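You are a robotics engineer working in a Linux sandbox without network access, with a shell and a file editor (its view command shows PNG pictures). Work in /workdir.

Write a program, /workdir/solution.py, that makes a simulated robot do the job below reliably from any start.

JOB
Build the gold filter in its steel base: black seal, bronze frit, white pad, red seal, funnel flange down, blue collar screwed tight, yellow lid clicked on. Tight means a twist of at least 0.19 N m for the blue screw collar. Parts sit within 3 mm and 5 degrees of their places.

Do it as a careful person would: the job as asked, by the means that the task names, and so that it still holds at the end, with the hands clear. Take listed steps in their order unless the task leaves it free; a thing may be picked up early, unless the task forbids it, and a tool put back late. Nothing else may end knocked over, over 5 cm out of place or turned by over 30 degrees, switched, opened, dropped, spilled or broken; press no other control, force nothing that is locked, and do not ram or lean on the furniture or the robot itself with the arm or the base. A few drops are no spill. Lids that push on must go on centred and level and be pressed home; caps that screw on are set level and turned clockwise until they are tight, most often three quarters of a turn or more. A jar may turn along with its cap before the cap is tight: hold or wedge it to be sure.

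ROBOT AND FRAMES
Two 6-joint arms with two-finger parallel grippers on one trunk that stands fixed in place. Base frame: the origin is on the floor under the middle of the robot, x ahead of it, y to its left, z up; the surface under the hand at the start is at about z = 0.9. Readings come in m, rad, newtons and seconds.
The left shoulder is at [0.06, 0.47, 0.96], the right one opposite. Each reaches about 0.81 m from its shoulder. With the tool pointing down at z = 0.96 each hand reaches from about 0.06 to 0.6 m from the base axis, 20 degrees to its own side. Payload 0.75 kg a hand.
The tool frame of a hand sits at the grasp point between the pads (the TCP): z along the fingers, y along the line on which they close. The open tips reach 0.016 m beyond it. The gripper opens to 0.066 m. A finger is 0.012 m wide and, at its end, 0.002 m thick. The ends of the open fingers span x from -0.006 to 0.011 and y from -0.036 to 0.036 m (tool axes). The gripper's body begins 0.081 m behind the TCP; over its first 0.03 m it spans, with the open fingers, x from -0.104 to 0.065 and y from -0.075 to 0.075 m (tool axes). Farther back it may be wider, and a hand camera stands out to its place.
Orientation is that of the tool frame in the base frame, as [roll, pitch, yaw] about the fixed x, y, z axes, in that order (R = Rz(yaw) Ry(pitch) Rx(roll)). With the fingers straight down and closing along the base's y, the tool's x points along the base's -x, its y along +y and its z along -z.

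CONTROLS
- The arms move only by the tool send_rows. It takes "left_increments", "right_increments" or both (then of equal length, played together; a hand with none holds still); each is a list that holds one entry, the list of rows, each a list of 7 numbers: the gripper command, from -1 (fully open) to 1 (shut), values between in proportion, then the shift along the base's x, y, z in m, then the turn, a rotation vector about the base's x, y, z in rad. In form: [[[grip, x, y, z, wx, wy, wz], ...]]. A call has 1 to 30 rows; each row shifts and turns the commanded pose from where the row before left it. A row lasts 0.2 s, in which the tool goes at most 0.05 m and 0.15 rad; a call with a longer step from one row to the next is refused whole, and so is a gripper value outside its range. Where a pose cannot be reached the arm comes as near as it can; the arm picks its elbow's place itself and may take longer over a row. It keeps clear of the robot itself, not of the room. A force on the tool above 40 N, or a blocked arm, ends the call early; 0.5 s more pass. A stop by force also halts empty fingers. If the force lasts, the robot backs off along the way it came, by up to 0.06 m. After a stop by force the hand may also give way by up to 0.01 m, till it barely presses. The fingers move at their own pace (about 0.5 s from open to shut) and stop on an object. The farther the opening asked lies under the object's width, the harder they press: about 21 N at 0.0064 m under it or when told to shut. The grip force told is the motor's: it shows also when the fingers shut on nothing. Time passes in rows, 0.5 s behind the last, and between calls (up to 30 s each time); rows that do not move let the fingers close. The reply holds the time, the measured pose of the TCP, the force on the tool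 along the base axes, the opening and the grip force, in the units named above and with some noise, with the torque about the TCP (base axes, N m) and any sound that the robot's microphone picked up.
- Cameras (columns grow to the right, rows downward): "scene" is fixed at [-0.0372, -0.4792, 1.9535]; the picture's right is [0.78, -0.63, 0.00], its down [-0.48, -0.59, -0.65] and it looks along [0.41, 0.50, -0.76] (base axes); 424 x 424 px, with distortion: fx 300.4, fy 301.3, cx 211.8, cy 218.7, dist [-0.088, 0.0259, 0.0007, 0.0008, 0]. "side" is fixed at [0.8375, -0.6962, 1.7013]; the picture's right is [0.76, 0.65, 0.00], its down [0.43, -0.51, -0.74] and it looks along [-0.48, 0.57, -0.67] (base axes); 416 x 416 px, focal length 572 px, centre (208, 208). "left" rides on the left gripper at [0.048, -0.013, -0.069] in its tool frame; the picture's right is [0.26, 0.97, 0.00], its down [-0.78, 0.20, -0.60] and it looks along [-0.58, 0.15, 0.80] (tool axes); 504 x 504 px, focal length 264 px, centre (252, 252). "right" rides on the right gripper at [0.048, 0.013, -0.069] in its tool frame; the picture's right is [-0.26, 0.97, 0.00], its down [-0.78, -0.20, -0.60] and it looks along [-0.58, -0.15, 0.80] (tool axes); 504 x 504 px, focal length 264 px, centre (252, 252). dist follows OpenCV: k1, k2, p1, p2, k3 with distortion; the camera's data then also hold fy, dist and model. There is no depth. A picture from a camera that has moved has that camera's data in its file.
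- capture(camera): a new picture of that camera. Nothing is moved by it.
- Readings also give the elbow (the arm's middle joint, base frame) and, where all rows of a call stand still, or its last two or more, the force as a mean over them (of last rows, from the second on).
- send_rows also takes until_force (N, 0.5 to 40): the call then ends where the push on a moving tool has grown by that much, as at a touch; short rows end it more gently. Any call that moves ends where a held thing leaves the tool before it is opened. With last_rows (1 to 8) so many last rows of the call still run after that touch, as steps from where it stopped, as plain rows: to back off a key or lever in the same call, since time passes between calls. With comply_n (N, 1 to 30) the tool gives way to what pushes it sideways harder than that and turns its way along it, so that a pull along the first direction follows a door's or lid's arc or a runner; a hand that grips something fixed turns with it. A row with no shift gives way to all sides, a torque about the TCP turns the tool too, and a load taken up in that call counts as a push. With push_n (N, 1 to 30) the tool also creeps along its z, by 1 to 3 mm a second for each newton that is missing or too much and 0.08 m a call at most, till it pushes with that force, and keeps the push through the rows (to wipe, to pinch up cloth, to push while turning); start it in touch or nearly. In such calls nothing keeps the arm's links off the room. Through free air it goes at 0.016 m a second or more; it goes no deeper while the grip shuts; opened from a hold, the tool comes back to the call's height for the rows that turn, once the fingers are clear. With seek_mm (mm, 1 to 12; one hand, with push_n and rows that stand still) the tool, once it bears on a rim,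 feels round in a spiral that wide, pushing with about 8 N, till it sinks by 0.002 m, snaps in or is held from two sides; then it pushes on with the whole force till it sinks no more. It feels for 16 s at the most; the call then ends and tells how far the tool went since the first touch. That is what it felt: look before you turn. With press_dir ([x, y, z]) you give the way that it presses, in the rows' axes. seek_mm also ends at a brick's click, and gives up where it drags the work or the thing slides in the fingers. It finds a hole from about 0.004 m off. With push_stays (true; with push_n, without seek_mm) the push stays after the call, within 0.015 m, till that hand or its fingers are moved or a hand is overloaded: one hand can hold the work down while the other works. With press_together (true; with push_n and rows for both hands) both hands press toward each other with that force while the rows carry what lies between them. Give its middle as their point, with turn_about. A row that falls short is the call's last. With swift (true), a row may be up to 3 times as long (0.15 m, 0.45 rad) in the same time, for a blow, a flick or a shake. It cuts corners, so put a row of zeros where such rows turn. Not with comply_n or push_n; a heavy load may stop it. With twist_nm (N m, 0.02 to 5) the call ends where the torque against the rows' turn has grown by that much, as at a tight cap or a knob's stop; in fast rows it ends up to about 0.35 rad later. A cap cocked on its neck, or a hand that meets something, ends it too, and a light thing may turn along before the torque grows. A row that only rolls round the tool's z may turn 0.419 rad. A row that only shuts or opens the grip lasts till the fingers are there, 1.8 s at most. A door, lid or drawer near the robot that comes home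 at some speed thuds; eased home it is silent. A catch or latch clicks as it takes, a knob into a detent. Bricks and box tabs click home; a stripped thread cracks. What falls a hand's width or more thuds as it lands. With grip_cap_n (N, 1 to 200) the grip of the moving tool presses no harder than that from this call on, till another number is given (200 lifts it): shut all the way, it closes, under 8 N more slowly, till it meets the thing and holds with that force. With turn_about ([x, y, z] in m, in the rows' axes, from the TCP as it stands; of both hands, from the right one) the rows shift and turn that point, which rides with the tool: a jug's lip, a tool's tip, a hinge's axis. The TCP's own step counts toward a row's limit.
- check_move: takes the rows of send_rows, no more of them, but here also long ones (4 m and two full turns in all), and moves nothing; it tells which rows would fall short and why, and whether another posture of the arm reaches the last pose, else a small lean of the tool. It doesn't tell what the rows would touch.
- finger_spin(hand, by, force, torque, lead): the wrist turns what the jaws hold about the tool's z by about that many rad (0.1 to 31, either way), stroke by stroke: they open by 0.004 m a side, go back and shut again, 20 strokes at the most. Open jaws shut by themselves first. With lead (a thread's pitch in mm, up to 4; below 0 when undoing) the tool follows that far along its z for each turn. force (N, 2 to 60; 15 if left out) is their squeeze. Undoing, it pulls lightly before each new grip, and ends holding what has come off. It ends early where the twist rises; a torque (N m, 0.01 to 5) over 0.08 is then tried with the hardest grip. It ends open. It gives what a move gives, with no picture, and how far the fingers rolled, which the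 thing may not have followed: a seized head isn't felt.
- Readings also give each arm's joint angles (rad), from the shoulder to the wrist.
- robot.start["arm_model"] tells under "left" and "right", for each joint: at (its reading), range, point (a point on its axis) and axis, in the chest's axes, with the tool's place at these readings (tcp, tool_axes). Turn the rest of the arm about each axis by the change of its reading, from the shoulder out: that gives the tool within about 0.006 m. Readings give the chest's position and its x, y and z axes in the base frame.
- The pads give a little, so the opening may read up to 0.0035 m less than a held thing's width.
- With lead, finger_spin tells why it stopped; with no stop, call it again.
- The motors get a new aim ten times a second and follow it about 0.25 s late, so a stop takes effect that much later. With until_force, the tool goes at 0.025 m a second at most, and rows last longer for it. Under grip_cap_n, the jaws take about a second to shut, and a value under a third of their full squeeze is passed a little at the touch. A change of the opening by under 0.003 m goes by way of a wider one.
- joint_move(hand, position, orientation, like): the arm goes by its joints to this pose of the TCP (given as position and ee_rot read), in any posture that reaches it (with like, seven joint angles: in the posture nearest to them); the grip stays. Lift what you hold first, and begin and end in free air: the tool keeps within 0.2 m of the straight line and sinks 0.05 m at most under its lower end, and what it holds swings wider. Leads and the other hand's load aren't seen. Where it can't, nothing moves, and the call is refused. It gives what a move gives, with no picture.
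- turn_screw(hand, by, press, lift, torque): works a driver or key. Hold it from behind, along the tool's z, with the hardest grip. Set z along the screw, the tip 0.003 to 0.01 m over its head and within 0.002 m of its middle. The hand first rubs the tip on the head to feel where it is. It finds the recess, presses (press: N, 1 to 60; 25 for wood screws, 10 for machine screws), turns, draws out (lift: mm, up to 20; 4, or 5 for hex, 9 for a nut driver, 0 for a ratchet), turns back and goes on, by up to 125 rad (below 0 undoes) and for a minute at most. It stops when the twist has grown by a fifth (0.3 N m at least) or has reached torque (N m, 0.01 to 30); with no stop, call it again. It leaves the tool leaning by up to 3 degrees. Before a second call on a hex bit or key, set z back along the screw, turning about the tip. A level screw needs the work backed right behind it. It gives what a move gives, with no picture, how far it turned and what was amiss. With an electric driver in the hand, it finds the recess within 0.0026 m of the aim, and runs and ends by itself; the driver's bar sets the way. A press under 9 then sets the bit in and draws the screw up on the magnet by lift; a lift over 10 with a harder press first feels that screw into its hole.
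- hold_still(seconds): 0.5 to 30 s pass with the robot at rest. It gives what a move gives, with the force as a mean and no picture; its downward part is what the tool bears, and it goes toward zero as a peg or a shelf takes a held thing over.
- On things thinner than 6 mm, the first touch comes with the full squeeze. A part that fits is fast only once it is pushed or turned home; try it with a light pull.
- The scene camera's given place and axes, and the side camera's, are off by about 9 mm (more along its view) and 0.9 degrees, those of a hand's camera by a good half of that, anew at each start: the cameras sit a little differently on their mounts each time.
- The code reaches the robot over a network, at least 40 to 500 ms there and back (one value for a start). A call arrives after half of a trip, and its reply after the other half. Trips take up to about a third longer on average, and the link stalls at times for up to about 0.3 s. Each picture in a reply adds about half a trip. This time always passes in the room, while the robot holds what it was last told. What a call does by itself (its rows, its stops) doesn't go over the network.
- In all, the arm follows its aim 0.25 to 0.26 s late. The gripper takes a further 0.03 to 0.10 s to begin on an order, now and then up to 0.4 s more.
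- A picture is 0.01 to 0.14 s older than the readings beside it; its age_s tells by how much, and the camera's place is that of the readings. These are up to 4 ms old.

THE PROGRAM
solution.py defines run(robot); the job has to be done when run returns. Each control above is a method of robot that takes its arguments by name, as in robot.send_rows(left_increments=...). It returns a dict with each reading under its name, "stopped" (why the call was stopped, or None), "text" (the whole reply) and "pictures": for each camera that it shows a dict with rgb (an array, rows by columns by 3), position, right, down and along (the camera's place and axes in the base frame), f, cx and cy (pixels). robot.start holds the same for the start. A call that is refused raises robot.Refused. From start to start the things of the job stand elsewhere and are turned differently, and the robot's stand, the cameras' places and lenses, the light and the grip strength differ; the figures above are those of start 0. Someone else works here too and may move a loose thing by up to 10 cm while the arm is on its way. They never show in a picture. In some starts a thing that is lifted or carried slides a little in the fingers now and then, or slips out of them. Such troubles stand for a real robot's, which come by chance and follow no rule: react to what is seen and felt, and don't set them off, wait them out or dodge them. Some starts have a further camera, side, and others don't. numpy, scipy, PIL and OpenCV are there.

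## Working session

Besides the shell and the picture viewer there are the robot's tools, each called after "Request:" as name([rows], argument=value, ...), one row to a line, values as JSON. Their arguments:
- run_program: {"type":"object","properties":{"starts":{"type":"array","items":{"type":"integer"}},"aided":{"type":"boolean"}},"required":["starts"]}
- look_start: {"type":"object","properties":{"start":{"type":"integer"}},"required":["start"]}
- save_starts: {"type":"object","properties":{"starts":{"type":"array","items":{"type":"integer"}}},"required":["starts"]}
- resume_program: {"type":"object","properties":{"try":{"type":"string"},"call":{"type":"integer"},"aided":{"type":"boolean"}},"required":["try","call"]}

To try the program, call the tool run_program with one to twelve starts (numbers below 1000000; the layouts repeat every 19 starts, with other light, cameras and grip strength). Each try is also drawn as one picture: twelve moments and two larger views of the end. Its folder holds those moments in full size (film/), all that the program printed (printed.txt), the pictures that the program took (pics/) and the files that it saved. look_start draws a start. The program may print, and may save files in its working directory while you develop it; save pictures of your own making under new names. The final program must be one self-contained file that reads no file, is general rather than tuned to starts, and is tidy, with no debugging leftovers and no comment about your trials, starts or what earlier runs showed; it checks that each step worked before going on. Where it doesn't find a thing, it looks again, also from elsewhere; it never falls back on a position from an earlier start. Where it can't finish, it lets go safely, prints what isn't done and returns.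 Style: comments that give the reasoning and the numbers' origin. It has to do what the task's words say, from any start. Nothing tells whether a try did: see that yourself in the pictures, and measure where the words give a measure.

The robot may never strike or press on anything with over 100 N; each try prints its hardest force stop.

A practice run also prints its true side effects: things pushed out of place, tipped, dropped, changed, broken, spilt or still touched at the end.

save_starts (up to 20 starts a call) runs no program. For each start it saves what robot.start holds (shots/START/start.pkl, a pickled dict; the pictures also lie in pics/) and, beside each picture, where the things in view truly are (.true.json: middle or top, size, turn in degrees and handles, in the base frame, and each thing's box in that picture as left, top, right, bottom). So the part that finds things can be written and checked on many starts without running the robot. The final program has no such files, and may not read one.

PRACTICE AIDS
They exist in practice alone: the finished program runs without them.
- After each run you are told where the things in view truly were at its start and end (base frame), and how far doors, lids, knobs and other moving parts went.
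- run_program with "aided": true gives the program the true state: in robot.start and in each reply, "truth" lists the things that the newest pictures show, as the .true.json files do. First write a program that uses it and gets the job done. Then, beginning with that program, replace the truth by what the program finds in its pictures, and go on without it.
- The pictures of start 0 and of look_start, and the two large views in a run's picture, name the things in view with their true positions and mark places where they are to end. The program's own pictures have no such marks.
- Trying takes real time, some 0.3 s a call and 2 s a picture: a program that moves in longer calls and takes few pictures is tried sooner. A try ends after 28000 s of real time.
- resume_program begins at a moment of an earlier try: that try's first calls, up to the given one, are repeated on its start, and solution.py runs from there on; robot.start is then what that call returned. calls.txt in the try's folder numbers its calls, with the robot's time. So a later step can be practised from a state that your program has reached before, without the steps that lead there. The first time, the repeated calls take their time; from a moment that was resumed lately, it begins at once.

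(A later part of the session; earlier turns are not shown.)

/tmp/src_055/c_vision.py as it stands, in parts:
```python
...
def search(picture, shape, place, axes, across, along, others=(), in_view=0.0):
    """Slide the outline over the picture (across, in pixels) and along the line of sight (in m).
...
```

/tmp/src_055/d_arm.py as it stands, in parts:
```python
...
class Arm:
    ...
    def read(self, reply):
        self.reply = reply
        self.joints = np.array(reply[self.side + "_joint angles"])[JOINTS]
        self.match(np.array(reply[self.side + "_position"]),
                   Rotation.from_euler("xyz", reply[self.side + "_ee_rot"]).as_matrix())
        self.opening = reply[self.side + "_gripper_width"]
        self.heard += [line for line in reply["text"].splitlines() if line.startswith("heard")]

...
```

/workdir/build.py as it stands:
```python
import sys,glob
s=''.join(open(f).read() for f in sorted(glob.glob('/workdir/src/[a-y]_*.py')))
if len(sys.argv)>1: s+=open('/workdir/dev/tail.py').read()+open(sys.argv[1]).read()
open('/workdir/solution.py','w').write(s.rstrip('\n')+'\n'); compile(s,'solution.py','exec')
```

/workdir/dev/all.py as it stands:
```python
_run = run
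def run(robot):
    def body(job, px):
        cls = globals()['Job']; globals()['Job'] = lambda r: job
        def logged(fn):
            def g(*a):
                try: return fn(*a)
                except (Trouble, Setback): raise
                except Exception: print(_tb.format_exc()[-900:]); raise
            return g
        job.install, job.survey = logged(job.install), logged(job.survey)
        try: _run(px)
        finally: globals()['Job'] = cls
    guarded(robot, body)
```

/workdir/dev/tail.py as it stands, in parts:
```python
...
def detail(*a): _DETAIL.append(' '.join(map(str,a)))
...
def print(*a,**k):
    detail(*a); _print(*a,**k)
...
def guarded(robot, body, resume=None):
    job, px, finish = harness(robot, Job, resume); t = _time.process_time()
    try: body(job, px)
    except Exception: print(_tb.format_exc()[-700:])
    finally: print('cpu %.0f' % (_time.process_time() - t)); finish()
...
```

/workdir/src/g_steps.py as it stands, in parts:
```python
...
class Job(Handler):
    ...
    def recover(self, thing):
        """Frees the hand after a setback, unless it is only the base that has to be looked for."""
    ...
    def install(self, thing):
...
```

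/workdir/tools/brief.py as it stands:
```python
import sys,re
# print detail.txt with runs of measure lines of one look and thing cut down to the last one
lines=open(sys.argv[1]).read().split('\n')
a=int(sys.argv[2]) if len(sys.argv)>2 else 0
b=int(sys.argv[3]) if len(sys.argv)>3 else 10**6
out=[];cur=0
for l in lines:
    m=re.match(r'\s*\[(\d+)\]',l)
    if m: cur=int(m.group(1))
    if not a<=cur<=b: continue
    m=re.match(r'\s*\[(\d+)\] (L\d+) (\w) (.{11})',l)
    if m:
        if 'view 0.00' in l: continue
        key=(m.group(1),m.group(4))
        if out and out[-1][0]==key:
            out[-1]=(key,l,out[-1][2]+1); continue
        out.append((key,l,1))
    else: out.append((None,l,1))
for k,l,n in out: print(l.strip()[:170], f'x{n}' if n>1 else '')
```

```bash
cd /workdir && grep -B14 "SETBACK" runs/057_start5/detail.txt | cut -c1-170; echo; grep -B14 "SETBACK" runs/057_start17/detail.txt | cut -c1-170; python tools/brief.py runs/057_start11/detail.txt 20 75 | grep -v "L[0-9]* . \(collar\|lid\|funnel\|base\|red\|white\)" | cut -c1-150
```

```text
  [13] L5 r black seal  view 1.00 sup 1.00 surp 1.1 [ 0.2  0.1 -0.1] [-0.4  0.3]  TRUE [0.364, -0.017, 0.916] yaw -92.0 tilt 0
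   [14] send_rows r 5  p [0.3705, -0.0203, 0.9347] F [2.9, 6.5, -0.2] Mz 0.02 w 0.066
   [15] send_rows r 3  p [0.3683, -0.0238, 0.9186] F [2.8, 3.9, 1.0] Mz 0.01 w 0.066
  [16] L6 r black seal  view 1.00 sup 1.00 surp 0.9 [-0.  -0.3 -0.1] [-0.3  0.2]  TRUE [0.364, -0.017, 0.916] yaw -92.0 tilt 0
   [17] send_rows r 2  p [0.3687, -0.0222, 0.924] F [-3.9, -5.8, -0.8] Mz 0.01 w 0.066
   [18] send_rows r 5  p [0.3702, -0.02, 0.9271] F [-3.8, -5.1, -0.6] Mz 0.05 w 0.066
   [19] send_rows r 5  p [0.3706, -0.0209, 0.9257] F [-1.8, -1.5, 0.1] Mz 0.01 w 0.066
   [20] send_rows r 5  p [0.3702, -0.022, 0.9227] F [-2.1, -2.6, 0.3] Mz 0.02 w 0.066
  [21] L7 r black seal  view 1.00 sup 1.00 surp 0.8 [ 0.1 -0.   0.3] [-0.1  0.1]  TRUE [0.364, -0.017, 0.916] yaw -92.0 tilt 0
   [22] send_rows r 1 {'grip_cap_n': 20} p [0.3698, -0.0226, 0.9202] F [0.8, 0.2, 1.2] Mz -0.01 w 0.033
   [23] send_rows r 5  p [0.3701, -0.0216, 0.9428] F [0.6, 0.8, -2.7] Mz -0.02 w 0.033
  [24] L8 r black seal  view 1.00 sup 0.77 surp 5.9 [1.8 0.5 3.4] [-10.1  -9.3] over [ 54.6 180.6  37. ] 0.6 TRUE [ 54. 181.  41.] tilt 13
  [24] L8 r black seal  view 1.00 sup 0.77 surp 2.1 [1.6 0.3 3.7] [-10.4  -9. ] over [ 54.6 180.6  37. ] 0.6 TRUE [ 54. 181.  41.] tilt 13
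   [25] send_rows r 5  p [0.3716, -0.0185, 1.019] F [-3.9, -6.5, -2.2] Mz 0.02 w 0.0315
SETBACK black seal it slipped out of the fingers

   [112] send_rows l 5  p [0.4878, 0.2235, 0.948] F [-0.2, 0.2, -2.9] Mz 0.05 w 0.036
  [113] L29 l red seal    view 1.00 sup 0.92 surp 1.6 [ 0.3 -0.   1.6] [0.5 0.2] over [102.1 199.6  36.3] 0.8 TRUE [103. 197.  39.] tilt 1
  [113] L29 l red seal    view 1.00 sup 0.92 surp 0.5 [0.2 0.  1.6] [0.4 0.2] over [102.1 199.6  36.3] 0.8 TRUE [103. 197.  39.] tilt 1
   [114] send_rows l 4  p [0.4884, 0.2236, 1.0137] F [-1.2, -0.6, -3.2] Mz -0.03 w 0.036
   [115] send_rows l 10  p [0.3245, 0.0509, 1.1133] F [-2.6, 6.8, -4.6] Mz -0.03 w 0.036
  [116] L30 l collar      view 0.00 sup 0.00 surp 0.0 [0. 0. 0.] [0. 0.]  TRUE [0.475, -0.285, 0.91] yaw -139.0 tilt 0
  [116] L30 l bronze frit view 0.00 sup 0.00 surp 0.0 [ 0.2 -2.3  0.2] [-0.4  0.2]  TRUE [0.503, 0.149, 0.917] yaw -76.0 tilt 0
  [116] L30 l lid         view 1.00 sup 1.00 surp 0.5 [ 2.   0.3 -1.5] [ 0.1 -0.1]  TRUE [0.437, -0.162, 0.906] yaw -76.0 tilt 0
  [116] L30 l black seal  view 0.47 sup 0.96 surp 0.5 [-0.4  0.5  0.9] [ 0.2 -0.1]  TRUE [0.433, 0.133, 0.916] yaw -76.0 tilt 0
  [116] L30 l base        view 0.91 sup 0.85 surp 1.1 [-0.4  0.7  1.3] [ 0.2 -0.1]  TRUE [0.393, 0.024, 0.93] yaw -84.0 tilt 0
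  [116] L30 l white pad   view 1.00 sup 1.00 surp 0.9 [-1.4 -0.   2. ] [-1.1  0.1]  TRUE [0.416, 0.202, 0.916] yaw -84.0 tilt 0
  [116] L30 l funnel      view 0.93 sup 0.91 surp 0.7 [0.1 0.  0. ] [-0.   0.1]  TRUE [0.354, -0.117, 0.93] yaw -66.0 tilt 0
   [117] send_rows l 12  p [0.4894, 0.223, 0.9492] F [1.0, -0.8, 2.4] Mz 0.03 w 0.036
   [118] send_rows l 3  p [0.4876, 0.224, 0.9426] F [-3.3, 2.0, -1.7] Mz 0.02 w 0.0 stopped in row 3 (left hand): the held thing left the tool; the commanded pose is now 
SETBACK red seal it slipped out of the fingers
[20] L8 l black seal  view 1.00 sup 1.00 surp 0.6 [-0.2  0.2 -0.2] [ 0.2 -0.1]  TRUE [0.404, 0.131, 0.916] yaw -100.0 tilt 0 
[21] send_rows l 5  p [0.402, 0.1297, 0.9431] F [-0.7, 1.3, 0.4] Mz -0.02 w 0.0659 
[22] send_rows l 3  p [0.4005, 0.1315, 0.9256] F [-1.1, 0.5, 7.9] Mz 0.11 w 0.0658 
[23] L9 l black seal  view 1.00 sup 0.98 surp 0.8 [ 0.2 -0.4 -0.2] [ 0.  -0.1]  TRUE [0.404, 0.13, 0.916] yaw -100.0 tilt 0 
[24] send_rows l 5  p [0.4021, 0.1288, 0.9275] F [0.1, 0.1, -1.7] Mz 0.01 w 0.0659 
[25] send_rows l 5  p [0.4019, 0.1283, 0.9258] F [-1.6, 1.5, 1.7] Mz -0.01 w 0.0659 
[26] send_rows l 5  p [0.4035, 0.1284, 0.9277] F [-0.5, -0.3, -2.5] Mz 0.02 w 0.0659 
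[27] send_rows l 5  p [0.4022, 0.1295, 0.9269] F [3.4, -3.4, -0.7] Mz -0.02 w 0.0659 
[28] send_rows l 5  p [0.4033, 0.1287, 0.9288] F [2.7, -2.7, -1.6] Mz -0.05 w 0.0659 
[29] L10 l black seal  view 1.00 sup 0.97 surp 2.3 [ 0.3 -0.8  0.2] [-0.  -0.1]  TRUE [0.405, 0.129, 0.916] yaw -100.0 tilt 0 
[30] send_rows l 1 {'grip_cap_n': 20} p [0.4045, 0.129, 0.93] F [1.8, -1.1, -0.6] Mz 0.02 w 0.0351 
[31] send_rows l 5  p [0.4038, 0.1294, 0.9532] F [0.7, -0.9, -2.7] Mz 0.0 w 0.0351 
[32] L11 l black seal  view 1.00 sup 0.93 surp 0.8 [ 0.5 -0.9  1.7] [-2.2  4.3] over [-12.7 156.1  37.9] 0.3 TRUE [-10. 154.  40.] tilt 5 x2
[33] send_rows l 4  p [0.4051, 0.1277, 1.0186] F [-0.1, -0.5, -3.1] Mz 0.02 w 0.0351 
[34] send_rows l 11  p [0.3298, 0.0406, 1.1161] F [-2.9, 5.4, -4.3] Mz -0.01 w 0.0351 
[35] L12 l bronze frit view 0.73 sup 0.68 surp 1.0 [-5.8 -3.   5.7] [-0.5 -0. ]  TRUE [0.476, 0.117, 0.917] yaw -100.0 tilt 0 x2
[36] send_rows l 13  p [0.4011, 0.1298, 0.9501] F [0.8, -1.0, 1.6] Mz -0.02 w 0.0351 
[37] send_rows l 2  p [0.4018, 0.131, 0.9361] F [0.5, -0.1, 1.5] Mz 0.01 w 0.0351 
[38] send_rows l 5  p [0.4011, 0.1286, 0.937] F [1.9, -1.6, -1.2] Mz -0.02 w 0.0351 
[39] send_rows l 5  p [0.4018, 0.1287, 0.9451] F [2.8, -1.6, -1.6] Mz -0.02 w 0.0351 
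[40] send_rows l 5  p [0.4037, 0.129, 0.9472] F [-0.5, 0.6, -2.1] Mz 0.02 w 0.0351 
[41] send_rows l 5  p [0.4023, 0.13, 0.9429] F [-1.8, 1.1, 0.7] Mz 0.0 w 0.0351 
[42] send_rows l 5  p [0.4028, 0.1292, 0.9429] F [0.5, -0.5, 0.9] Mz -0.04 w 0.0351 
[43] send_rows l 5  p [0.4021, 0.1307, 0.9372] F [-0.6, 1.7, 0.7] Mz 0.01 w 0.0351 
[44] send_rows l 5  p [0.402, 0.1278, 0.9403] F [-1.6, 1.6, 0.6] Mz -0.02 w 0.0351 
[45] send_rows l 5  p [0.4026, 0.1293, 0.9388] F [-1.2, 1.7, 0.6] Mz -0.02 w 0.0351 
[46] send_rows l 1  p [0.4028, 0.1294, 0.9388] F [-2.1, 2.0, -0.7] Mz 0.02 w 0.0659 
[47] send_rows l 5  p [0.404, 0.1283, 1.0153] F [0.2, -1.0, -1.0] Mz -0.01 w 0.0659 
[48] send_rows l 11  p [0.3337, 0.1253, 1.1121] F [-1.5, 4.1, -2.4] Mz -0.06 w 0.0659 
[49] L13 l bronze frit view 1.00 sup 0.87 surp 0.5 [-0.2 -0.2  0.2] [-0.1  0. ]  TRUE [0.476, 0.117, 0.917] yaw -100.0 tilt 0 
[49] L13 l black seal  view 1.00 sup 1.00 surp 1.1 [-4.1 -0.3  7.9] [ 0.5 -1.1]  TRUE [0.405, 0.13, 0.916] yaw -102.0 tilt 0 
BACK black seal [0.403 0.133 0.916] 1 ([0.405, 0.13, 0.916], 0) [[0.404, 0.131, 0.916]] 
PLAN bronze frit left tilt 20 heading -55 
[50] send_rows l 11  p [0.4779, 0.1145, 0.9876] F [-0.7, -0.6, 1.1] Mz 0.01 w 0.0659 
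[51] L14 l bronze frit view 1.00 sup 1.00 surp 0.7 [-1.6 -1.5  0.5] [-0.1 -0.2]  TRUE [0.476, 0.117, 0.917] yaw -100.0 tilt 0 
[52] send_rows l 3  p [0.4762, 0.1142, 0.9424] F [0.4, -0.2, 1.5] Mz 0.0 w 0.0659 
[53] L15 l bronze frit view 1.00 sup 1.00 surp 0.8 [-0.3 -0.1 -0. ] [ 0.1 -0.4]  TRUE [0.476, 0.117, 0.917] yaw -100.0 tilt 0 
[54] send_rows l 3  p [0.4749, 0.112, 0.9256] F [-1.1, 0.9, 6.8] Mz 0.08 w 0.0659 
[55] L16 l bronze frit view 1.00 sup 1.00 surp 1.0 [ 0.4 -0.3  0.4] [-0.1 -0.1]  TRUE [0.476, 0.116, 0.917] yaw -100.0 tilt 0 
[56] send_rows l 5  p [0.4744, 0.1123, 0.9257] F [2.0, -1.5, 2.4] Mz -0.05 w 0.0659 
[57] send_rows l 5  p [0.4755, 0.1128, 0.9276] F [-1.5, 1.3, -1.3] Mz -0.01 w 0.0659 
[58] send_rows l 5  p [0.4742, 0.1133, 0.9258] F [2.4, -3.1, 0.1] Mz -0.06 w 0.0659 
[59] send_rows l 5  p [0.4764, 0.1125, 0.9279] F [1.4, -1.1, -1.1] Mz -0.02 w 0.0659 
[60] send_rows l 5  p [0.4761, 0.1156, 0.9264] F [4.5, -3.3, -0.2] Mz -0.04 w 0.0659 
[61] send_rows l 5  p [0.478, 0.1143, 0.9317] F [0.8, -1.2, -1.8] Mz 0.02 w 0.0659 
[62] L17 l bronze frit view 1.00 sup 1.00 surp 0.6 [-0.  -0.1  0.2] [ 0.  -0.1]  TRUE [0.476, 0.116, 0.917] yaw -100.0 tilt 0 
[63] send_rows l 5  p [0.4741, 0.1138, 0.9284] F [-1.7, 2.6, 0.4] Mz -0.02 w 0.0659 
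[64] send_rows l 5  p [0.4754, 0.1142, 0.9292] F [-3.6, 3.6, -0.4] Mz 0.02 w 0.0659 
[65] send_rows l 5  p [0.4758, 0.113, 0.9296] F [-4.4, 2.6, 0.2] Mz 0.0 w 0.0659 
[66] L18 l bronze frit view 1.00 sup 1.00 surp 0.6 [ 0.1  0.1 -0.1] [ 0. -0.]  TRUE [0.476, 0.116, 0.917] yaw -100.0 tilt 0 
[67] send_rows l 1 {'grip_cap_n': 20} p [0.4764, 0.1126, 0.9302] F [-4.6, 3.2, -0.2] Mz 0.03 w 0.0356 
[68] send_rows l 5  p [0.4763, 0.1119, 0.9518] F [0.3, -0.2, -3.8] Mz 0.01 w 0.0356 
[69] L19 l bronze frit view 1.00 sup 0.94 surp 0.1 [-0.1  0.2  0.2] [0.2 0.3] over [ 58.4 142.   36.4] 0.5 TRUE [ 60. 139.  37.] tilt 0 x2
[70] send_rows l 4  p [0.4771, 0.1108, 1.018] F [0.6, -1.0, -2.1] Mz -0.01 w 0.0356 
[71] send_rows l 10  p [0.3292, 0.038, 1.1162] F [-2.5, 4.8, -2.9] Mz -0.03 w 0.0356 
[72] L20 l black seal  view 1.00 sup 0.91 surp 0.7 [ 1.  -1.9  0.8] [0.  0.4]  TRUE [0.405, 0.13, 0.916] yaw -102.0 tilt 0 
[73] send_rows l 12  p [0.4762, 0.1139, 0.9528] F [0.5, 0.2, 0.4] Mz 0.0 w 0.0356 
[74] send_rows l 3  p [0.4766, 0.1135, 0.9383] F [2.0, -1.6, 0.6] Mz -0.03 w 0.0356 
[75] send_rows l 5  p [0.4753, 0.1125, 0.9398] F [1.3, -1.5, -0.8] Mz -0.01 w 0.0356 
```

```bash
cd /workdir && cat > /tmp/grips.py <<'E'
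import re,glob,numpy as np,ast
rows=[]
for f in sorted(glob.glob('runs/04[4-9]_*/detail.txt')+glob.glob('runs/05*/detail.txt')):
    L=open(f).read().split('\n'); last=None
    for i,l in enumerate(L):
        m=re.search(r'send_rows (\w) \d+ (.*?) p (\[.*?\]) F (\[.*?\]) Mz \S+ w (\S+)',l)
        if not m: continue
        p=np.array(ast.literal_eval(m.group(3)))
        if "'grip_cap_n': 20}" in m.group(2) and last is not None and 0.028<float(m.group(5))<0.0375:
            nx=[x for x in L[i+1:i+5] if ' over ' in x]
            c=re.search(r'L\d+ \w (.{11}).*surp \S+ \[(.*?)\] \[(.*?)\]',nx[-1]) if nx else None
            rows.append((f[5:18],(p-last)*1000,float(m.group(5)),c and c.group(1),c and np.array(c.group(2).split(),float),c and np.array(c.group(3).split(),float)))
        last=p
d=np.array([r[1] for r in rows]); print(len(d),'mean',d.mean(0).round(2),'sd',d.std(0).round(2))
print('|d|>2:',(np.linalg.norm(d,axis=1)>2).sum(),'>3:',(np.linalg.norm(d,axis=1)>3).sum())
for r in rows:
    if np.linalg.norm(r[1])>2.2 or r[2]<0.0345 or (r[5] is not None and np.abs(r[5]).max()>6): print(r[0],r[1].round(1),r[2],r[3],r[4],r[5])
E
python /tmp/grips.py
```

```text
99 mean [ 0.31 -0.05  0.37] sd [0.53 0.5  0.87]
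|d|>2: 10 >3: 1
050_start207/ [ 0.8 -0.7  2.7] 0.0352 black seal  [ 0.5 -1.   3.5] [-1.2 -0.1]
050_start84/d [1.3 0.9 2.5] 0.0357 bronze frit [0.1 0.  0.7] [0.5 0.1]
052_start5/de [ 1.2 -0.2  1.2] 0.0355 white pad   [ 5.1  6.1 -0.2] [-13.2  11.1]
055_start302/ [-1.   1.  -0.6] 0.029 None None None
055_start303/ [-0.4  0.1 -2.3] 0.0358 red seal    [ 0.2 -0.2  0.1] [-0.8  0.6]
056_start11/d [ 2.4 -1.4  2.9] 0.0356 bronze frit [ 0.7 -0.9  0.6] [ 0.  -0.3]
057_start5/de [-0.4 -0.6 -2.5] 0.033 black seal  [1.6 0.3 3.7] [-10.4  -9. ]
```

```bash
cd /workdir && grep MARK runs/057_start5/detail.txt runs/055_start302/detail.txt | head -8; cat > dev/res.py <<'E'
RESUME = ('057_start5', 'recover black seal')
def run(robot):
    def body(job, px):
        t = job.things['black seal']
        job.recover(t); job.install(t)
    guarded(robot, body, RESUME)
E
python build.py dev/res.py
```

```text
runs/057_start5/detail.txt:MARK 'recover black seal' call 25 t 44.3 {}
runs/055_start302/detail.txt:MARK 'black seal' call 8 t 18.7 {}
runs/055_start302/detail.txt:MARK 'carry black seal' call 23 t 43.5 {}
runs/055_start302/detail.txt:MARK 'recover black seal' call 25 t 47.0 {}
runs/055_start302/detail.txt:MARK 'carry black seal+' call 27 t 51.4 {}
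runs/055_start302/detail.txt:MARK 'recover black seal+' call 27 t 51.4 {}
runs/055_start302/detail.txt:MARK 'recover black seal++' call 48 t 92.6 {}
runs/055_start302/detail.txt:MARK 'recover black seal+++' call 65 t 129.4 {}
```

Request:
resume_program(try="057_start5", call=25, aided=true)

```text
start 5: the program ran to its end; ended at 114 s after 48 calls; force stops 0; side effects: none; picture: runs/058_start5/film.png
truly, at the start (base frame, m): steel filter base middle [0.315, -0.187, 0.93], turned -15.0 degrees; black seal middle [0.364, -0.017, 0.916], turned -92.0 degrees; bronze frit middle [0.436, -0.02, 0.917], turned -92.0 degrees; white filter pad middle [0.366, 0.055, 0.916], turned -92.0 degrees; red seal middle [0.438, 0.052, 0.916], turned -92.0 degrees; clear filter funnel middle [0.339, -0.356, 0.93], turned 140.0 degrees; blue screw collar middle [0.466, -0.164, 0.91], turned -68.0 degrees; yellow funnel lid middle [0.471, -0.274, 0.906], turned -20.0 degrees; disc rest middle [0.401, 0.017, 0.907], turned -92.0 degrees; hood light switch middle [0.459, 0.2, 1.3], turned to 14.0 degrees (shut -14.0, open 14.0); waste bottle cap middle [0.665, -0.035, 1.064], turned -90.0 degrees; memory module middle [0.612, -0.395, 0.905], turned -85.0 degrees; waste bottle middle [0.665, -0.035, 0.986], turned -90.0 degrees; wash bottle middle [0.676, 0.075, 1.005], turned -30.0 degrees; intake tray middle [0.645, -0.4, 0.916], turned -86.0 degrees; memory module middle [0.646, -0.402, 0.905], turned -87.0 degrees
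truly, at the end (base frame, m): steel filter base middle [0.315, -0.187, 0.93], turned -15.0 degrees; black seal middle [0.313, -0.197, 0.945], turned -58.0 degrees; bronze frit middle [0.435, -0.02, 0.917], turned -91.0 degrees; white filter pad middle [0.365, 0.053, 0.916], turned -91.0 degrees; red seal middle [0.436, 0.052, 0.916], turned -91.0 degrees; clear filter funnel middle [0.339, -0.356, 0.93], turned 140.0 degrees; blue screw collar middle [0.466, -0.164, 0.91], turned -68.0 degrees; yellow funnel lid middle [0.471, -0.274, 0.906], turned -20.0 degrees; disc rest middle [0.399, 0.016, 0.907], turned -91.0 degrees; hood light switch middle [0.459, 0.2, 1.3], turned to 14.0 degrees (shut -14.0, open 14.0); memory module middle [0.612, -0.395, 0.905], turned -85.0 degrees; glass dish middle [0.685, -0.185, 0.907], turned -90.0 degrees; waste bottle cap middle [0.665, -0.035, 1.064], turned -90.0 degrees; waste bottle middle [0.665, -0.035, 0.986], turned -90.0 degrees; intake tray middle [0.645, -0.4, 0.916], turned -86.0 degrees; memory module middle [0.646, -0.402, 0.905], turned -87.0 degrees
truly, parts that move: hood light switch turns from -14 (shut) to 14 (open) degrees: 14 at the start, 14 to 14 on the way, 14 at the end; left waste cupboard door turns from 0 (shut) to 108 (open) degrees: 0 at the start, 0 to 0 on the way, 0 at the end
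cpu 5
```

```bash
cd /workdir && sed -i "s/^RESUME = .*/RESUME = ('055_start302', 'recover black seal++')/" dev/res.py && python build.py dev/res.py
```

```text
(no output)
```

Request:
resume_program(try="055_start302", call=48, aided=true)

```text
start 302: the program ran to its end; ended at 179 s after 48 calls; force stops 0; side effects: none; picture: runs/059_start302/film.png
truly, at the start (base frame, m): steel filter base middle [0.393, 0.024, 0.93], turned -84.0 degrees; black seal middle [0.433, 0.133, 0.916], turned -77.0 degrees; bronze frit middle [0.503, 0.15, 0.917], turned -77.0 degrees; white filter pad middle [0.416, 0.203, 0.916], turned -77.0 degrees; red seal middle [0.486, 0.22, 0.916], turned -77.0 degrees; clear filter funnel middle [0.354, -0.117, 0.93], turned -66.0 degrees; blue screw collar middle [0.475, -0.285, 0.91], turned -139.0 degrees; yellow funnel lid middle [0.437, -0.162, 0.906], turned -76.0 degrees; disc rest middle [0.459, 0.176, 0.907], turned -77.0 degrees
truly, at the end (base frame, m): steel filter base middle [0.417, -0.033, 0.93], turned -84.0 degrees; black seal middle [0.406, -0.035, 0.945], turned 35.0 degrees; bronze frit middle [0.506, 0.148, 0.917], turned -75.0 degrees; red seal middle [0.488, 0.217, 0.916], turned -74.0 degrees; clear filter funnel middle [0.354, -0.117, 0.93], turned -66.0 degrees; blue screw collar middle [0.475, -0.285, 0.91], turned -139.0 degrees; yellow funnel lid middle [0.437, -0.162, 0.906], turned -76.0 degrees; disc rest middle [0.463, 0.173, 0.907], turned -74.0 degrees; memory module middle [0.662, -0.245, 0.905], turned -85.0 degrees; waste bottle cap middle [0.715, 0.115, 1.064], turned -90.0 degrees; glass dish middle [0.735, -0.035, 0.907], turned -90.0 degrees; waste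 bottle middle [0.715, 0.115, 0.986], turned -90.0 degrees; intake tray middle [0.695, -0.25, 0.916], turned -86.0 degrees; memory module middle [0.696, -0.252, 0.905], turned -87.0 degrees; wash bottle middle [0.726, 0.225, 1.005], turned -30.0 degrees
truly, parts that move: left waste cupboard door turns from 0 (shut) to 108 (open) degrees: 0 at the start, 0 to 0 on the way, 0 at the end
cpu 7
```

```bash
cd /workdir && python build.py dev/all.py && rm -rf /tmp/src_060 && cp -r src /tmp/src_060
```

```text
(no output)
```

Request:
run_program(starts=[304,305,306,307,308,309,310,311])

```text
start 304: the program ran to its end; ended at 629 s after 369 calls; force stops 0; side effects: none; picture: runs/060_start304/film.png
truly, at the start (base frame, m): steel filter base middle [0.48, -0.163, 0.93], turned -7.0 degrees; black seal middle [0.383, 0.021, 0.916], turned -67.0 degrees; bronze frit middle [0.449, 0.049, 0.917], turned -67.0 degrees; white filter pad middle [0.355, 0.087, 0.916], turned -67.0 degrees; red seal middle [0.421, 0.116, 0.916], turned -67.0 degrees; clear filter funnel middle [0.442, -0.316, 0.93], turned 70.0 degrees; blue screw collar middle [0.274, -0.292, 0.91], turned 30.0 degrees; yellow funnel lid middle [0.334, -0.125, 0.906], turned 96.0 degrees; hood light switch middle [0.459, 0.25, 1.3], turned to 14.0 degrees (shut -14.0, open 14.0); memory module middle [0.612, -0.345, 0.905], turned -85.0 degrees; laptop memory module middle [0.72, 0.5, 0.915], turned -81.0 degrees; intake tray middle [0.645, -0.35, 0.916], turned -86.0 degrees; disc rest middle [0.402, 0.068, 0.907], turned -67.0 degrees; laptop tray middle [0.74, 0.465, 0.926], turned -88.0 degrees; memory module middle [0.646, -0.352, 0.905], turned -87.0 degrees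; laptop memory module middle [0.678, -0.305, 0.905], turned -86.0 degrees
truly, at the end (base frame, m): steel filter base middle [0.486, -0.164, 0.93], turned -10.0 degrees; black seal middle [0.485, -0.175, 0.945], turned -90.0 degrees; bronze frit middle [0.485, -0.174, 0.949], turned -86.0 degrees; white filter pad middle [0.484, -0.175, 0.952], turned -97.0 degrees; red seal middle [0.485, -0.175, 0.955], turned -94.0 degrees; clear filter funnel middle [0.485, -0.174, 0.986], turned 80.0 degrees; blue screw collar middle [0.484, -0.174, 0.96], turned -2.0 degrees; yellow funnel lid middle [0.485, -0.174, 1.014], turned 80.0 degrees; hood light switch middle [0.459, 0.25, 1.3], turned to 14.0 degrees (shut -14.0, open 14.0); disc rest middle [0.402, 0.068, 0.907], turned -67.0 degrees; memory module middle [0.612, -0.345, 0.905], turned -85.0 degrees
truly, parts that move: hood light switch turns from -14 (shut) to 14 (open) degrees: 14 at the start, 14 to 14 on the way, 14 at the end; left waste cupboard door turns from 0 (shut) to 108 (open) degrees: 0 at the start, 0 to 0 on the way, 0 at the end; right waste cupboard door turns from 0 (shut) to 108 (open) degrees: 0 at the start, 0 to 0 on the way, 0 at the end
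collar: turned by 743 degrees, twist 0.64 N m
cpu 25

start 305: the program ran to its end; ended at 547 s after 359 calls; force stops 0; side effects: none; picture: runs/060_start305/film.png
truly, at the start (base frame, m): steel filter base middle [0.325, 0.036, 0.93], turned -91.0 degrees; black seal middle [0.284, 0.18, 0.916], turned -111.0 degrees; bronze frit middle [0.352, 0.154, 0.917], turned -111.0 degrees; white filter pad middle [0.31, 0.247, 0.916], turned -111.0 degrees; red seal middle [0.378, 0.222, 0.916], turned -111.0 degrees; clear filter funnel middle [0.357, -0.274, 0.93], turned -127.0 degrees; blue screw collar middle [0.466, -0.169, 0.91], turned -150.0 degrees; yellow funnel lid middle [0.3, -0.06, 0.906], turned -180.0 degrees; disc rest middle [0.331, 0.201, 0.907], turned -111.0 degrees; hood light switch middle [0.459, 0.35, 1.3], turned to 14.0 degrees (shut -14.0, open 14.0); waste bottle cap middle [0.665, 0.115, 1.064], turned -90.0 degrees; memory module middle [0.612, -0.245, 0.905], turned -85.0 degrees; short stir bar middle [0.674, -0.035, 0.908], turned -82.0 degrees; waste bottle middle [0.665, 0.115, 0.986], turned -90.0 degrees
truly, at the end (base frame, m): steel filter base middle [0.323, 0.038, 0.93], turned -96.0 degrees; black seal middle [0.312, 0.039, 0.945], turned -110.0 degrees; bronze frit middle [0.312, 0.04, 0.949], turned -113.0 degrees; white filter pad middle [0.313, 0.04, 0.952], turned -136.0 degrees; red seal middle [0.312, 0.039, 0.955], turned -154.0 degrees; clear filter funnel middle [0.312, 0.04, 0.986], turned -103.0 degrees; blue screw collar middle [0.312, 0.039, 0.96], turned -130.0 degrees; yellow funnel lid middle [0.312, 0.04, 1.014], turned 155.0 degrees; hood light switch middle [0.459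, 0.35, 1.3], turned to 14.0 degrees (shut -14.0, open 14.0); disc rest middle [0.331, 0.201, 0.907], turned -111.0 degrees
truly, parts that move: hood light switch turns from -14 (shut) to 14 (open) degrees: 14 at the start, 14 to 14 on the way, 14 at the end; left waste cupboard door turns from 0 (shut) to 108 (open) degrees: 0 at the start, 0 to 0 on the way, 0 at the end
collar: turned by 730 degrees, twist 0.53 N m
lid: the hand is up against something; trying again
cpu 26

start 306: the program ran to its end; ended at 631 s after 376 calls; force stops 0; side effects: none; picture: runs/060_start306/film.png
truly, at the start (base frame, m): steel filter base middle [0.381, -0.097, 0.93], turned -24.0 degrees; black seal middle [0.385, 0.031, 0.916], turned -61.0 degrees; bronze frit middle [0.449, 0.066, 0.917], turned -61.0 degrees; white filter pad middle [0.351, 0.095, 0.916], turned -61.0 degrees; red seal middle [0.414, 0.129, 0.916], turned -61.0 degrees; clear filter funnel middle [0.323, -0.241, 0.93], turned 52.0 degrees; blue screw collar middle [0.31, -0.329, 0.91], turned 149.0 degrees; yellow funnel lid middle [0.471, -0.231, 0.906], turned 138.0 degrees; disc rest middle [0.4, 0.08, 0.907], turned -61.0 degrees; hood light switch middle [0.459, 0.25, 1.3], turned to 14.0 degrees (shut -14.0, open 14.0); waste bottle cap middle [0.665, 0.015, 1.064], turned -90.0 degrees; waste bottle middle [0.665, 0.015, 0.986], turned -90.0 degrees; memory module middle [0.612, -0.345, 0.905], turned -85.0 degrees; wash bottle middle [0.676, 0.124, 1.005], turned -30.0 degrees; short stir bar middle [0.674, -0.135, 0.908], turned -82.0 degrees
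truly, at the end (base frame, m): steel filter base middle [0.378, -0.099, 0.93], turned -32.0 degrees; black seal middle [0.373, -0.109, 0.945], turned -79.0 degrees; bronze frit middle [0.372, -0.108, 0.949], turned -75.0 degrees; white filter pad middle [0.373, -0.109, 0.952], turned -86.0 degrees; red seal middle [0.373, -0.109, 0.955], turned -105.0 degrees; clear filter funnel middle [0.373, -0.108, 0.986], turned 48.0 degrees; blue screw collar middle [0.372, -0.109, 0.96], turned 150.0 degrees; yellow funnel lid middle [0.373, -0.108, 1.014], turned 157.0 degrees; hood light switch middle [0.459, 0.25, 1.3], turned to 14.0 degrees (shut -14.0, open 14.0); disc rest middle [0.4, 0.081, 0.907], turned -61.0 degrees; memory module middle [0.612, -0.345, 0.905], turned -85.0 degrees
truly, parts that move: hood light switch turns from -14 (shut) to 14 (open) degrees: 14 at the start, 14 to 14 on the way, 14 at the end; left waste cupboard door turns from 0 (shut) to 108 (open) degrees: 0 at the start, 0 to 0 on the way, 0 at the end; right waste cupboard door turns from 0 (shut) to 108 (open) degrees: 0 at the start, 0 to 0 on the way, 0 at the end
collar: turned by 737 degrees, twist 0.62 N m
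cpu 23

start 307: the program ran to its end; ended at 632 s after 402 calls; force stops 0; side effects: none; picture: runs/060_start307/film.png
truly, at the start (base frame, m): steel filter base middle [0.363, -0.023, 0.93], turned -86.0 degrees; black seal middle [0.363, 0.081, 0.916], turned -80.0 degrees; bronze frit middle [0.434, 0.093, 0.917], turned -80.0 degrees; white filter pad middle [0.351, 0.152, 0.916], turned -80.0 degrees; red seal middle [0.422, 0.164, 0.916], turned -80.0 degrees; clear filter funnel middle [0.482, -0.066, 0.93], turned 169.0 degrees; blue screw collar middle [0.382, -0.23, 0.91], turned -92.0 degrees; yellow funnel lid middle [0.461, -0.144, 0.906], turned -65.0 degrees; disc rest middle [0.392, 0.122, 0.907], turned -80.0 degrees
truly, at the end (base frame, m): steel filter base middle [0.36, -0.03, 0.93], turned -93.0 degrees; bronze frit middle [0.349, -0.029, 0.949], turned -102.0 degrees; white filter pad middle [0.349, -0.029, 0.952], turned -99.0 degrees; red seal middle [0.349, -0.029, 0.955], turned -107.0 degrees; clear filter funnel middle [0.349, -0.029, 0.986], turned 174.0 degrees; blue screw collar middle [0.349, -0.03, 0.96], turned -88.0 degrees; yellow funnel lid middle [0.349, -0.029, 1.014], turned -46.0 degrees; disc rest middle [0.392, 0.123, 0.907], turned -80.0 degrees
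truly, parts that move: left waste cupboard door turns from 0 (shut) to 108 (open) degrees: 0 at the start, 0 to 0 on the way, 0 at the end
SLID collar call 172 [0.8 0.1 3.6] 0
SLID collar call 202 [-3.5  0.3 -0.2] 14
SLID collar call 217 [0.4 0.  2.5] 1
collar: turned by 740 degrees, twist 0.52 N m
cpu 31

start 308: the program ran to its end; ended at 696 s after 459 calls; force stops 0; side effects: none; picture: runs/060_start308/film.png
truly, at the start (base frame, m): steel filter base middle [0.501, -0.079, 0.93], turned -48.0 degrees; black seal middle [0.399, 0.18, 0.916], turned -108.0 degrees; bronze frit middle [0.467, 0.158, 0.917], turned -108.0 degrees; white filter pad middle [0.421, 0.249, 0.916], turned -108.0 degrees; red seal middle [0.489, 0.227, 0.916], turned -108.0 degrees; clear filter funnel middle [0.557, -0.222, 0.93], turned 102.0 degrees; blue screw collar middle [0.429, -0.223, 0.91], turned -125.0 degrees; yellow funnel lid middle [0.397, 0.055, 0.906], turned -82.0 degrees; disc rest middle [0.444, 0.204, 0.907], turned -108.0 degrees; hood light switch middle [0.559, 0.35, 1.3], turned to 14.0 degrees (shut -14.0, open 14.0)
truly, at the end (base frame, m): steel filter base middle [0.498, -0.088, 0.93], turned -52.0 degrees; black seal middle [0.488, -0.094, 0.945], turned -161.0 degrees; bronze frit middle [0.489, -0.094, 0.949], turned -158.0 degrees; white filter pad middle [0.489, -0.095, 0.952], turned -121.0 degrees; red seal middle [0.49, -0.094, 0.955], turned -152.0 degrees; clear filter funnel middle [0.489, -0.094, 0.986], turned 116.0 degrees; blue screw collar middle [0.489, -0.095, 0.96], turned -138.0 degrees; yellow funnel lid middle [0.489, -0.094, 1.014], turned -98.0 degrees; hood light switch middle [0.559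, 0.35, 1.3], turned to 14.0 degrees (shut -14.0, open 14.0); disc rest middle [0.444, 0.204, 0.907], turned -108.0 degrees
truly, parts that move: hood light switch turns from -14 (shut) to 14 (open) degrees: 14 at the start, 14 to 14 on the way, 14 at the end; left waste cupboard door turns from 0 (shut) to 108 (open) degrees: 0 at the start, 0 to 0 on the way, 0 at the end
WELL black seal L13 33.1 0.65 None
funnel: it is not where it was; trying again
collar: turned by 734 degrees, twist 0.57 N m
cpu 27

start 309: the program ran to its end; ended at 590 s after 387 calls; force stops 0; side effects: none; picture: runs/060_start309/film.png
truly, at the start (base frame, m): steel filter base middle [0.315, -0.187, 0.93], turned -15.0 degrees; black seal middle [0.364, -0.017, 0.916], turned -92.0 degrees; bronze frit middle [0.436, -0.02, 0.917], turned -92.0 degrees; white filter pad middle [0.366, 0.055, 0.916], turned -92.0 degrees; red seal middle [0.438, 0.052, 0.916], turned -92.0 degrees; clear filter funnel middle [0.339, -0.356, 0.93], turned 140.0 degrees; blue screw collar middle [0.466, -0.164, 0.91], turned -68.0 degrees; yellow funnel lid middle [0.471, -0.274, 0.906], turned -20.0 degrees; disc rest middle [0.401, 0.017, 0.907], turned -92.0 degrees; hood light switch middle [0.459, 0.2, 1.3], turned to 14.0 degrees (shut -14.0, open 14.0); laptop memory module middle [0.72, 0.45, 0.915], turned -81.0 degrees; laptop tray middle [0.74, 0.415, 0.926], turned -88.0 degrees; waste bottle cap middle [0.665, -0.035, 1.064], turned -90.0 degrees; waste bottle middle [0.665, -0.035, 0.986], turned -90.0 degrees; memory module middle [0.612, -0.395, 0.905], turned -85.0 degrees; short stir bar middle [0.674, -0.185, 0.908], turned -82.0 degrees
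truly, at the end (base frame, m): steel filter base middle [0.307, -0.19, 0.93], turned -20.0 degrees; black seal middle [0.303, -0.2, 0.945], turned -92.0 degrees; bronze frit middle [0.303, -0.2, 0.949], turned -100.0 degrees; white filter pad middle [0.304, -0.2, 0.952], turned -112.0 degrees; red seal middle [0.304, -0.2, 0.955], turned -103.0 degrees; clear filter funnel middle [0.304, -0.2, 0.986], turned 163.0 degrees; blue screw collar middle [0.304, -0.2, 0.96], turned -67.0 degrees; yellow funnel lid middle [0.304, -0.2, 1.014], turned 2.0 degrees; hood light switch middle [0.459, 0.2, 1.3], turned to 14.0 degrees (shut -14.0, open 14.0); memory module middle [0.612, -0.395, 0.905], turned -85.0 degrees
truly, parts that move: hood light switch turns from -14 (shut) to 14 (open) degrees: 14 at the start, 14 to 14 on the way, 14 at the end; left waste cupboard door turns from 0 (shut) to 108 (open) degrees: 0 at the start, 0 to 0 on the way, 0 at the end
SLID black seal call 35 [0.5 0.  2.1] 9
collar: turned by 730 degrees, twist 0.58 N m
cpu 28

start 310: the program ran to its end; ended at 786 s after 435 calls; force stops 0; side effects: none; picture: runs/060_start310/film.png
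truly, at the start (base frame, m): steel filter base middle [0.424, 0.023, 0.93], turned -84.0 degrees; black seal middle [0.482, 0.147, 0.916], turned -71.0 degrees; bronze frit middle [0.55, 0.171, 0.917], turned -71.0 degrees; white filter pad middle [0.458, 0.214, 0.916], turned -71.0 degrees; red seal middle [0.526, 0.238, 0.916], turned -71.0 degrees; clear filter funnel middle [0.442, -0.142, 0.93], turned 82.0 degrees; blue screw collar middle [0.54, -0.14, 0.91], turned -132.0 degrees; yellow funnel lid middle [0.393, -0.267, 0.906], turned 52.0 degrees; disc rest middle [0.504, 0.192, 0.907], turned -71.0 degrees
truly, at the end (base frame, m): steel filter base middle [0.424, 0.025, 0.93], turned -88.0 degrees; bronze frit middle [0.413, 0.025, 0.949], turned -95.0 degrees; white filter pad middle [0.413, 0.025, 0.952], turned -92.0 degrees; red seal middle [0.413, 0.025, 0.955], turned -129.0 degrees; clear filter funnel middle [0.413, 0.025, 0.986], turned 90.0 degrees; blue screw collar middle [0.413, 0.024, 0.96], turned -125.0 degrees; yellow funnel lid middle [0.413, 0.025, 1.014], turned 74.0 degrees; disc rest middle [0.504, 0.193, 0.907], turned -71.0 degrees
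truly, parts that move: left waste cupboard door turns from 0 (shut) to 108 (open) degrees: 0 at the start, 0 to 0 on the way, 0 at the end; hood light switch turns from -14 (shut) to 14 (open) degrees: 14 at the start, 14 to 14 on the way, 14 at the end; right waste cupboard door turns from 0 (shut) to 108 (open) degrees: 0 at the start, 0 to 0 on the way, 0 at the end
collar: it is not where it was; trying again
collar: turned by 732 degrees, twist 0.59 N m
cpu 30

start 311: the program ran to its end; ended at 583 s after 403 calls; force stops 0; side effects: none; picture: runs/060_start311/film.png
truly, at the start (base frame, m): steel filter base middle [0.437, -0.065, 0.93], turned 113.0 degrees; black seal middle [0.388, 0.127, 0.916], turned -88.0 degrees; bronze frit middle [0.46, 0.129, 0.917], turned -88.0 degrees; white filter pad middle [0.386, 0.198, 0.916], turned -88.0 degrees; red seal middle [0.458, 0.201, 0.916], turned -88.0 degrees; clear filter funnel middle [0.546, 0.146, 0.93], turned -91.0 degrees; blue screw collar middle [0.517, -0.246, 0.91], turned 58.0 degrees; yellow funnel lid middle [0.528, 0.055, 0.906], turned 75.0 degrees; disc rest middle [0.423, 0.164, 0.907], turned -88.0 degrees; hood light switch middle [0.559, 0.35, 1.3], turned to 14.0 degrees (shut -14.0, open 14.0)
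truly, at the end (base frame, m): steel filter base middle [0.439, -0.065, 0.93], turned 111.0 degrees; white filter pad middle [0.45, -0.061, 0.952], turned -104.0 degrees; red seal middle [0.45, -0.061, 0.955], turned -110.0 degrees; clear filter funnel middle [0.449, -0.06, 0.986], turned -113.0 degrees; blue screw collar middle [0.449, -0.061, 0.96], turned 78.0 degrees; yellow funnel lid middle [0.449, -0.06, 1.014], turned 64.0 degrees; hood light switch middle [0.559, 0.35, 1.3], turned to 14.0 degrees (shut -14.0, open 14.0); disc rest middle [0.423, 0.163, 0.907], turned -88.0 degrees
truly, parts that move: hood light switch turns from -14 (shut) to 14 (open) degrees: 14 at the start, 14 to 14 on the way, 14 at the end; left waste cupboard door turns from 0 (shut) to 108 (open) degrees: 0 at the start, 0 to 0 on the way, 0 at the end
collar: turned by 727 degrees, twist 0.54 N m
cpu 26
```

```bash
cd /workdir && grep -n -B22 -A30 "up against" runs/060_start305/detail.txt | cut -c1-175 | grep -v "view 0.00"
```

```text
480-  [295] L78 l collar      view 0.42 sup 0.94 surp 1.0 [-0.3  0.2  1.2] [ 0.4 -0. ] over [-0.  0. 50.] 0.0
481-  [295] L78 l collar      view 0.42 sup 0.94 surp 0.3 [-0.3  0.3  1.4] [ 0.6 -0.1] over [-0.  0. 50.] 0.0
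482-  [295] L78 l collar      view 0.42 sup 0.94 surp 1.6 [-0.2  0.3 -2.2] [ 0.6 -0.3] over [-0. -0. 54.] 0.0
483-  [295] L78 l collar      view 0.42 sup 0.97 surp 0.5 [-0.2  0.4 -2.6] [ 0.9 -0.2] over [-0. -0. 54.] 0.0
484-  [295] L78 l collar      view 0.42 sup 0.97 surp 4.7 [-0.3  0.2 -7.1] [ 0.3 -0.3] over [-0.  0. 60.] 0.0
485-  [295] L78 l collar      view 0.42 sup 0.95 surp 1.4 [-0.3  0.3 -8.5] [ 0.5 -0.1] over [-0.  0. 60.] 0.0
486-  [295] L78 l collar      view 0.42 sup 0.94 surp 1.0 [-0.3  0.2  1.2] [ 0.5 -0. ] over [-0.  0. 50.] 0.0
487-collar: turned by 730 degrees, twist 0.53 N m
488-MARK 'lid' call 295 t 454.4 {}
489-PLAN lid right tilt 20 heading 60
490-   [296] send_rows l 4  p [0.317, 0.0402, 1.0721] F [-4.5, 7.5, -3.9] Mz -0.01 w 0.066
491-   [297] send_rows l 13  p [0.2397, 0.3815, 1.1529] F [2.2, 0.3, 2.4] Mz -0.03 w 0.066
492-   [298] send_rows r 16  p [0.2944, -0.0598, 0.9783] F [0.2, -0.4, 1.7] Mz 0.03 w 0.066
493-  [299] L79 r lid         view 1.00 sup 0.98 surp 0.5 [0.3 0.  0.3] [-0.1  0.1] 
494-   [300] send_rows r 3  p [0.2961, -0.0605, 0.9401] F [0.1, 1.2, 2.3] Mz -0.03 w 0.066
495-  [301] L80 r lid         view 1.00 sup 0.96 surp 0.6 [ 0.4 -0.1  0.2] [-0.   0.2] 
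496-   [302] send_rows r 5  p [0.2989, -0.057, 0.9353] F [-0.3, -0.5, 1.2] Mz -0.01 w 0.066
497-   [303] send_rows r 4  p [0.2979, -0.0597, 0.9175] F [-1.9, -4.6, 13.2] Mz -0.28 w 0.066
498-  [304] L81 r lid         view 1.00 sup 0.96 surp 0.9 [ 0.5  0.1 -0.1] [-0. -0.] 
499-   [305] send_rows r 5  p [0.2984, -0.0588, 0.9175] F [-3.1, -4.8, 10.3] Mz -0.22 w 0.066
500-   [306] send_rows r 5  p [0.2987, -0.0583, 0.9177] F [-3.0, -4.7, 10.3] Mz -0.23 w 0.066
501-   [307] send_rows r 5  p [0.299, -0.0579, 0.9177] F [-1.0, -3.5, 11.1] Mz -0.25 w 0.066
502:lid: the hand is up against something; trying again
503-MARK 'recover lid' call 307 t 473.9 {}
504-   [308] send_rows r 1  p [0.299, -0.0579, 0.9177] F [-1.6, -3.3, 11.1] Mz -0.23 w 0.066
505-PLAN lid right tilt 20 heading 90
506-   [309] send_rows r 6  p [0.2958, -0.0579, 0.9754] F [-2.1, -2.9, -1.6] Mz -0.01 w 0.066
507-  [310] L82 r lid         view 1.00 sup 0.98 surp 0.5 [-0.1  0.1  0.2] [-0.1 -0.2] 
508-   [311] send_rows r 3  p [0.2976, -0.0588, 0.9396] F [0.1, 0.4, 2.1] Mz -0.01 w 0.066
509-  [312] L83 r lid         view 1.00 sup 0.97 surp 0.3 [ 0.2 -0.1  0.1] [ 0.1 -0. ] 
510-   [313] send_rows r 5  p [0.2982, -0.0585, 0.9385] F [-1.0, -0.7, 1.0] Mz 0.01 w 0.066
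511-   [314] send_rows r 4  p [0.2995, -0.0588, 0.917] F [-1.4, -2.8, 10.9] Mz -0.17 w 0.0655
512-  [315] L84 r lid         view 1.00 sup 0.98 surp 0.8 [ 0.6 -0.1  0.2] [0.1 0. ] 
513-   [316] send_rows r 1 {'grip_cap_n': 20} p [0.3015, -0.0587, 0.9169] F [1.0, -0.6, 5.0] Mz -0.03 w 0.0462
514-   [317] send_rows r 5  p [0.2983, -0.0586, 0.9338] F [0.0, 0.2, -2.9] Mz -0.04 w 0.0462
515-  [318] L85 r lid         view 1.00 sup 0.96 surp 0.5 [-0.  -0.2  0.4] [0.1 0.3] over [ -13.4 -100.5   17.5] 1.1
516-  [318] L85 r lid         view 1.00 sup 0.95 surp 0.2 [-0.  -0.2  0.4] [0.1 0.3] over [ -13.4 -100.5   17.5] 1.1
517-MARK 'carry lid' call 318 t 485.1 {}
518-   [319] send_rows r 12  p [0.3002, 0.0264, 1.0725] F [-2.3, -5.3, -3.4] Mz 0.0 w 0.0462
519-  [320] L86 r base        view 0.69 sup 0.83 surp 0.6 [ 1.2 -0.7 -1.5] [-0.4 -0.1] 
520-  [320] L86 r funnel      view 0.44 sup 0.87 surp 0.8 [-0.  -0.1  0.1] [ 0.1 -0.2] over [-0.3  0.4 57.3] 0.3
521-  [320] L86 r collar      view 0.51 sup 1.00 surp 1.3 [ 0.1 -0.4  0.2] [-0.1  0.1] over [-0.2  0.2 51.2] 0.5
522-  [320] L86 r lid         view 1.00 sup 0.97 surp 0.7 [ 0.1 -0.  -0.1] [-0.1 -0.3] over [ -9.1 -16.4 157.4] 0.9
523-  [320] L86 r lid         view 1.00 sup 0.97 surp 0.1 [ 0.1  0.  -0.1] [-0.1 -0.4] over [ -9.1 -16.4 157.4] 0.9
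524-   [321] send_rows r 5  p [0.3095, 0.0442, 1.0404] F [-3.5, -5.5, -2.5] Mz 0.0 w 0.0462
525-   [322] send_rows r 5  p [0.3096, 0.0454, 1.0418] F [-1.1, -3.7, -1.8] Mz 0.01 w 0.0462
526-   [323] send_rows r 5  p [0.3104, 0.0446, 1.042] F [1.5, 3.0, -0.7] Mz -0.03 w 0.0462
527-   [324] send_rows r 5  p [0.3087, 0.0438, 1.0485] F [4.0, 6.6, 0.6] Mz 0.04 w 0.0462
528-  [325] L87 r base        view 0.53 sup 0.82 surp 0.5 [ 0.4  0.  -0.2] [-0. -0.] 
529-  [325] L87 r funnel      view 0.48 sup 0.92 surp 0.9 [-0.1 -0.2  0.3] [ 0.1 -0.1] over [-0.3  0.4 57.4] 0.3
530-  [325] L87 r collar      view 0.49 sup 0.96 surp 1.2 [-0.  -0.3  0.2] [-0.1  0. ] over [-0.2  0.  51.1] 0.4
531-  [325] L87 r lid         view 1.00 sup 0.95 surp 0.5 [-0. -0. -0.] [-0.2  0. ] over [ -0.8   1.4 133.3] 0.1
532-  [325] L87 r lid         view 1.00 sup 0.95 surp 0.0 [-0.  -0.  -0.1] [-0.3  0. ] over [ -0.8   1.4 133.3] 0.1
```

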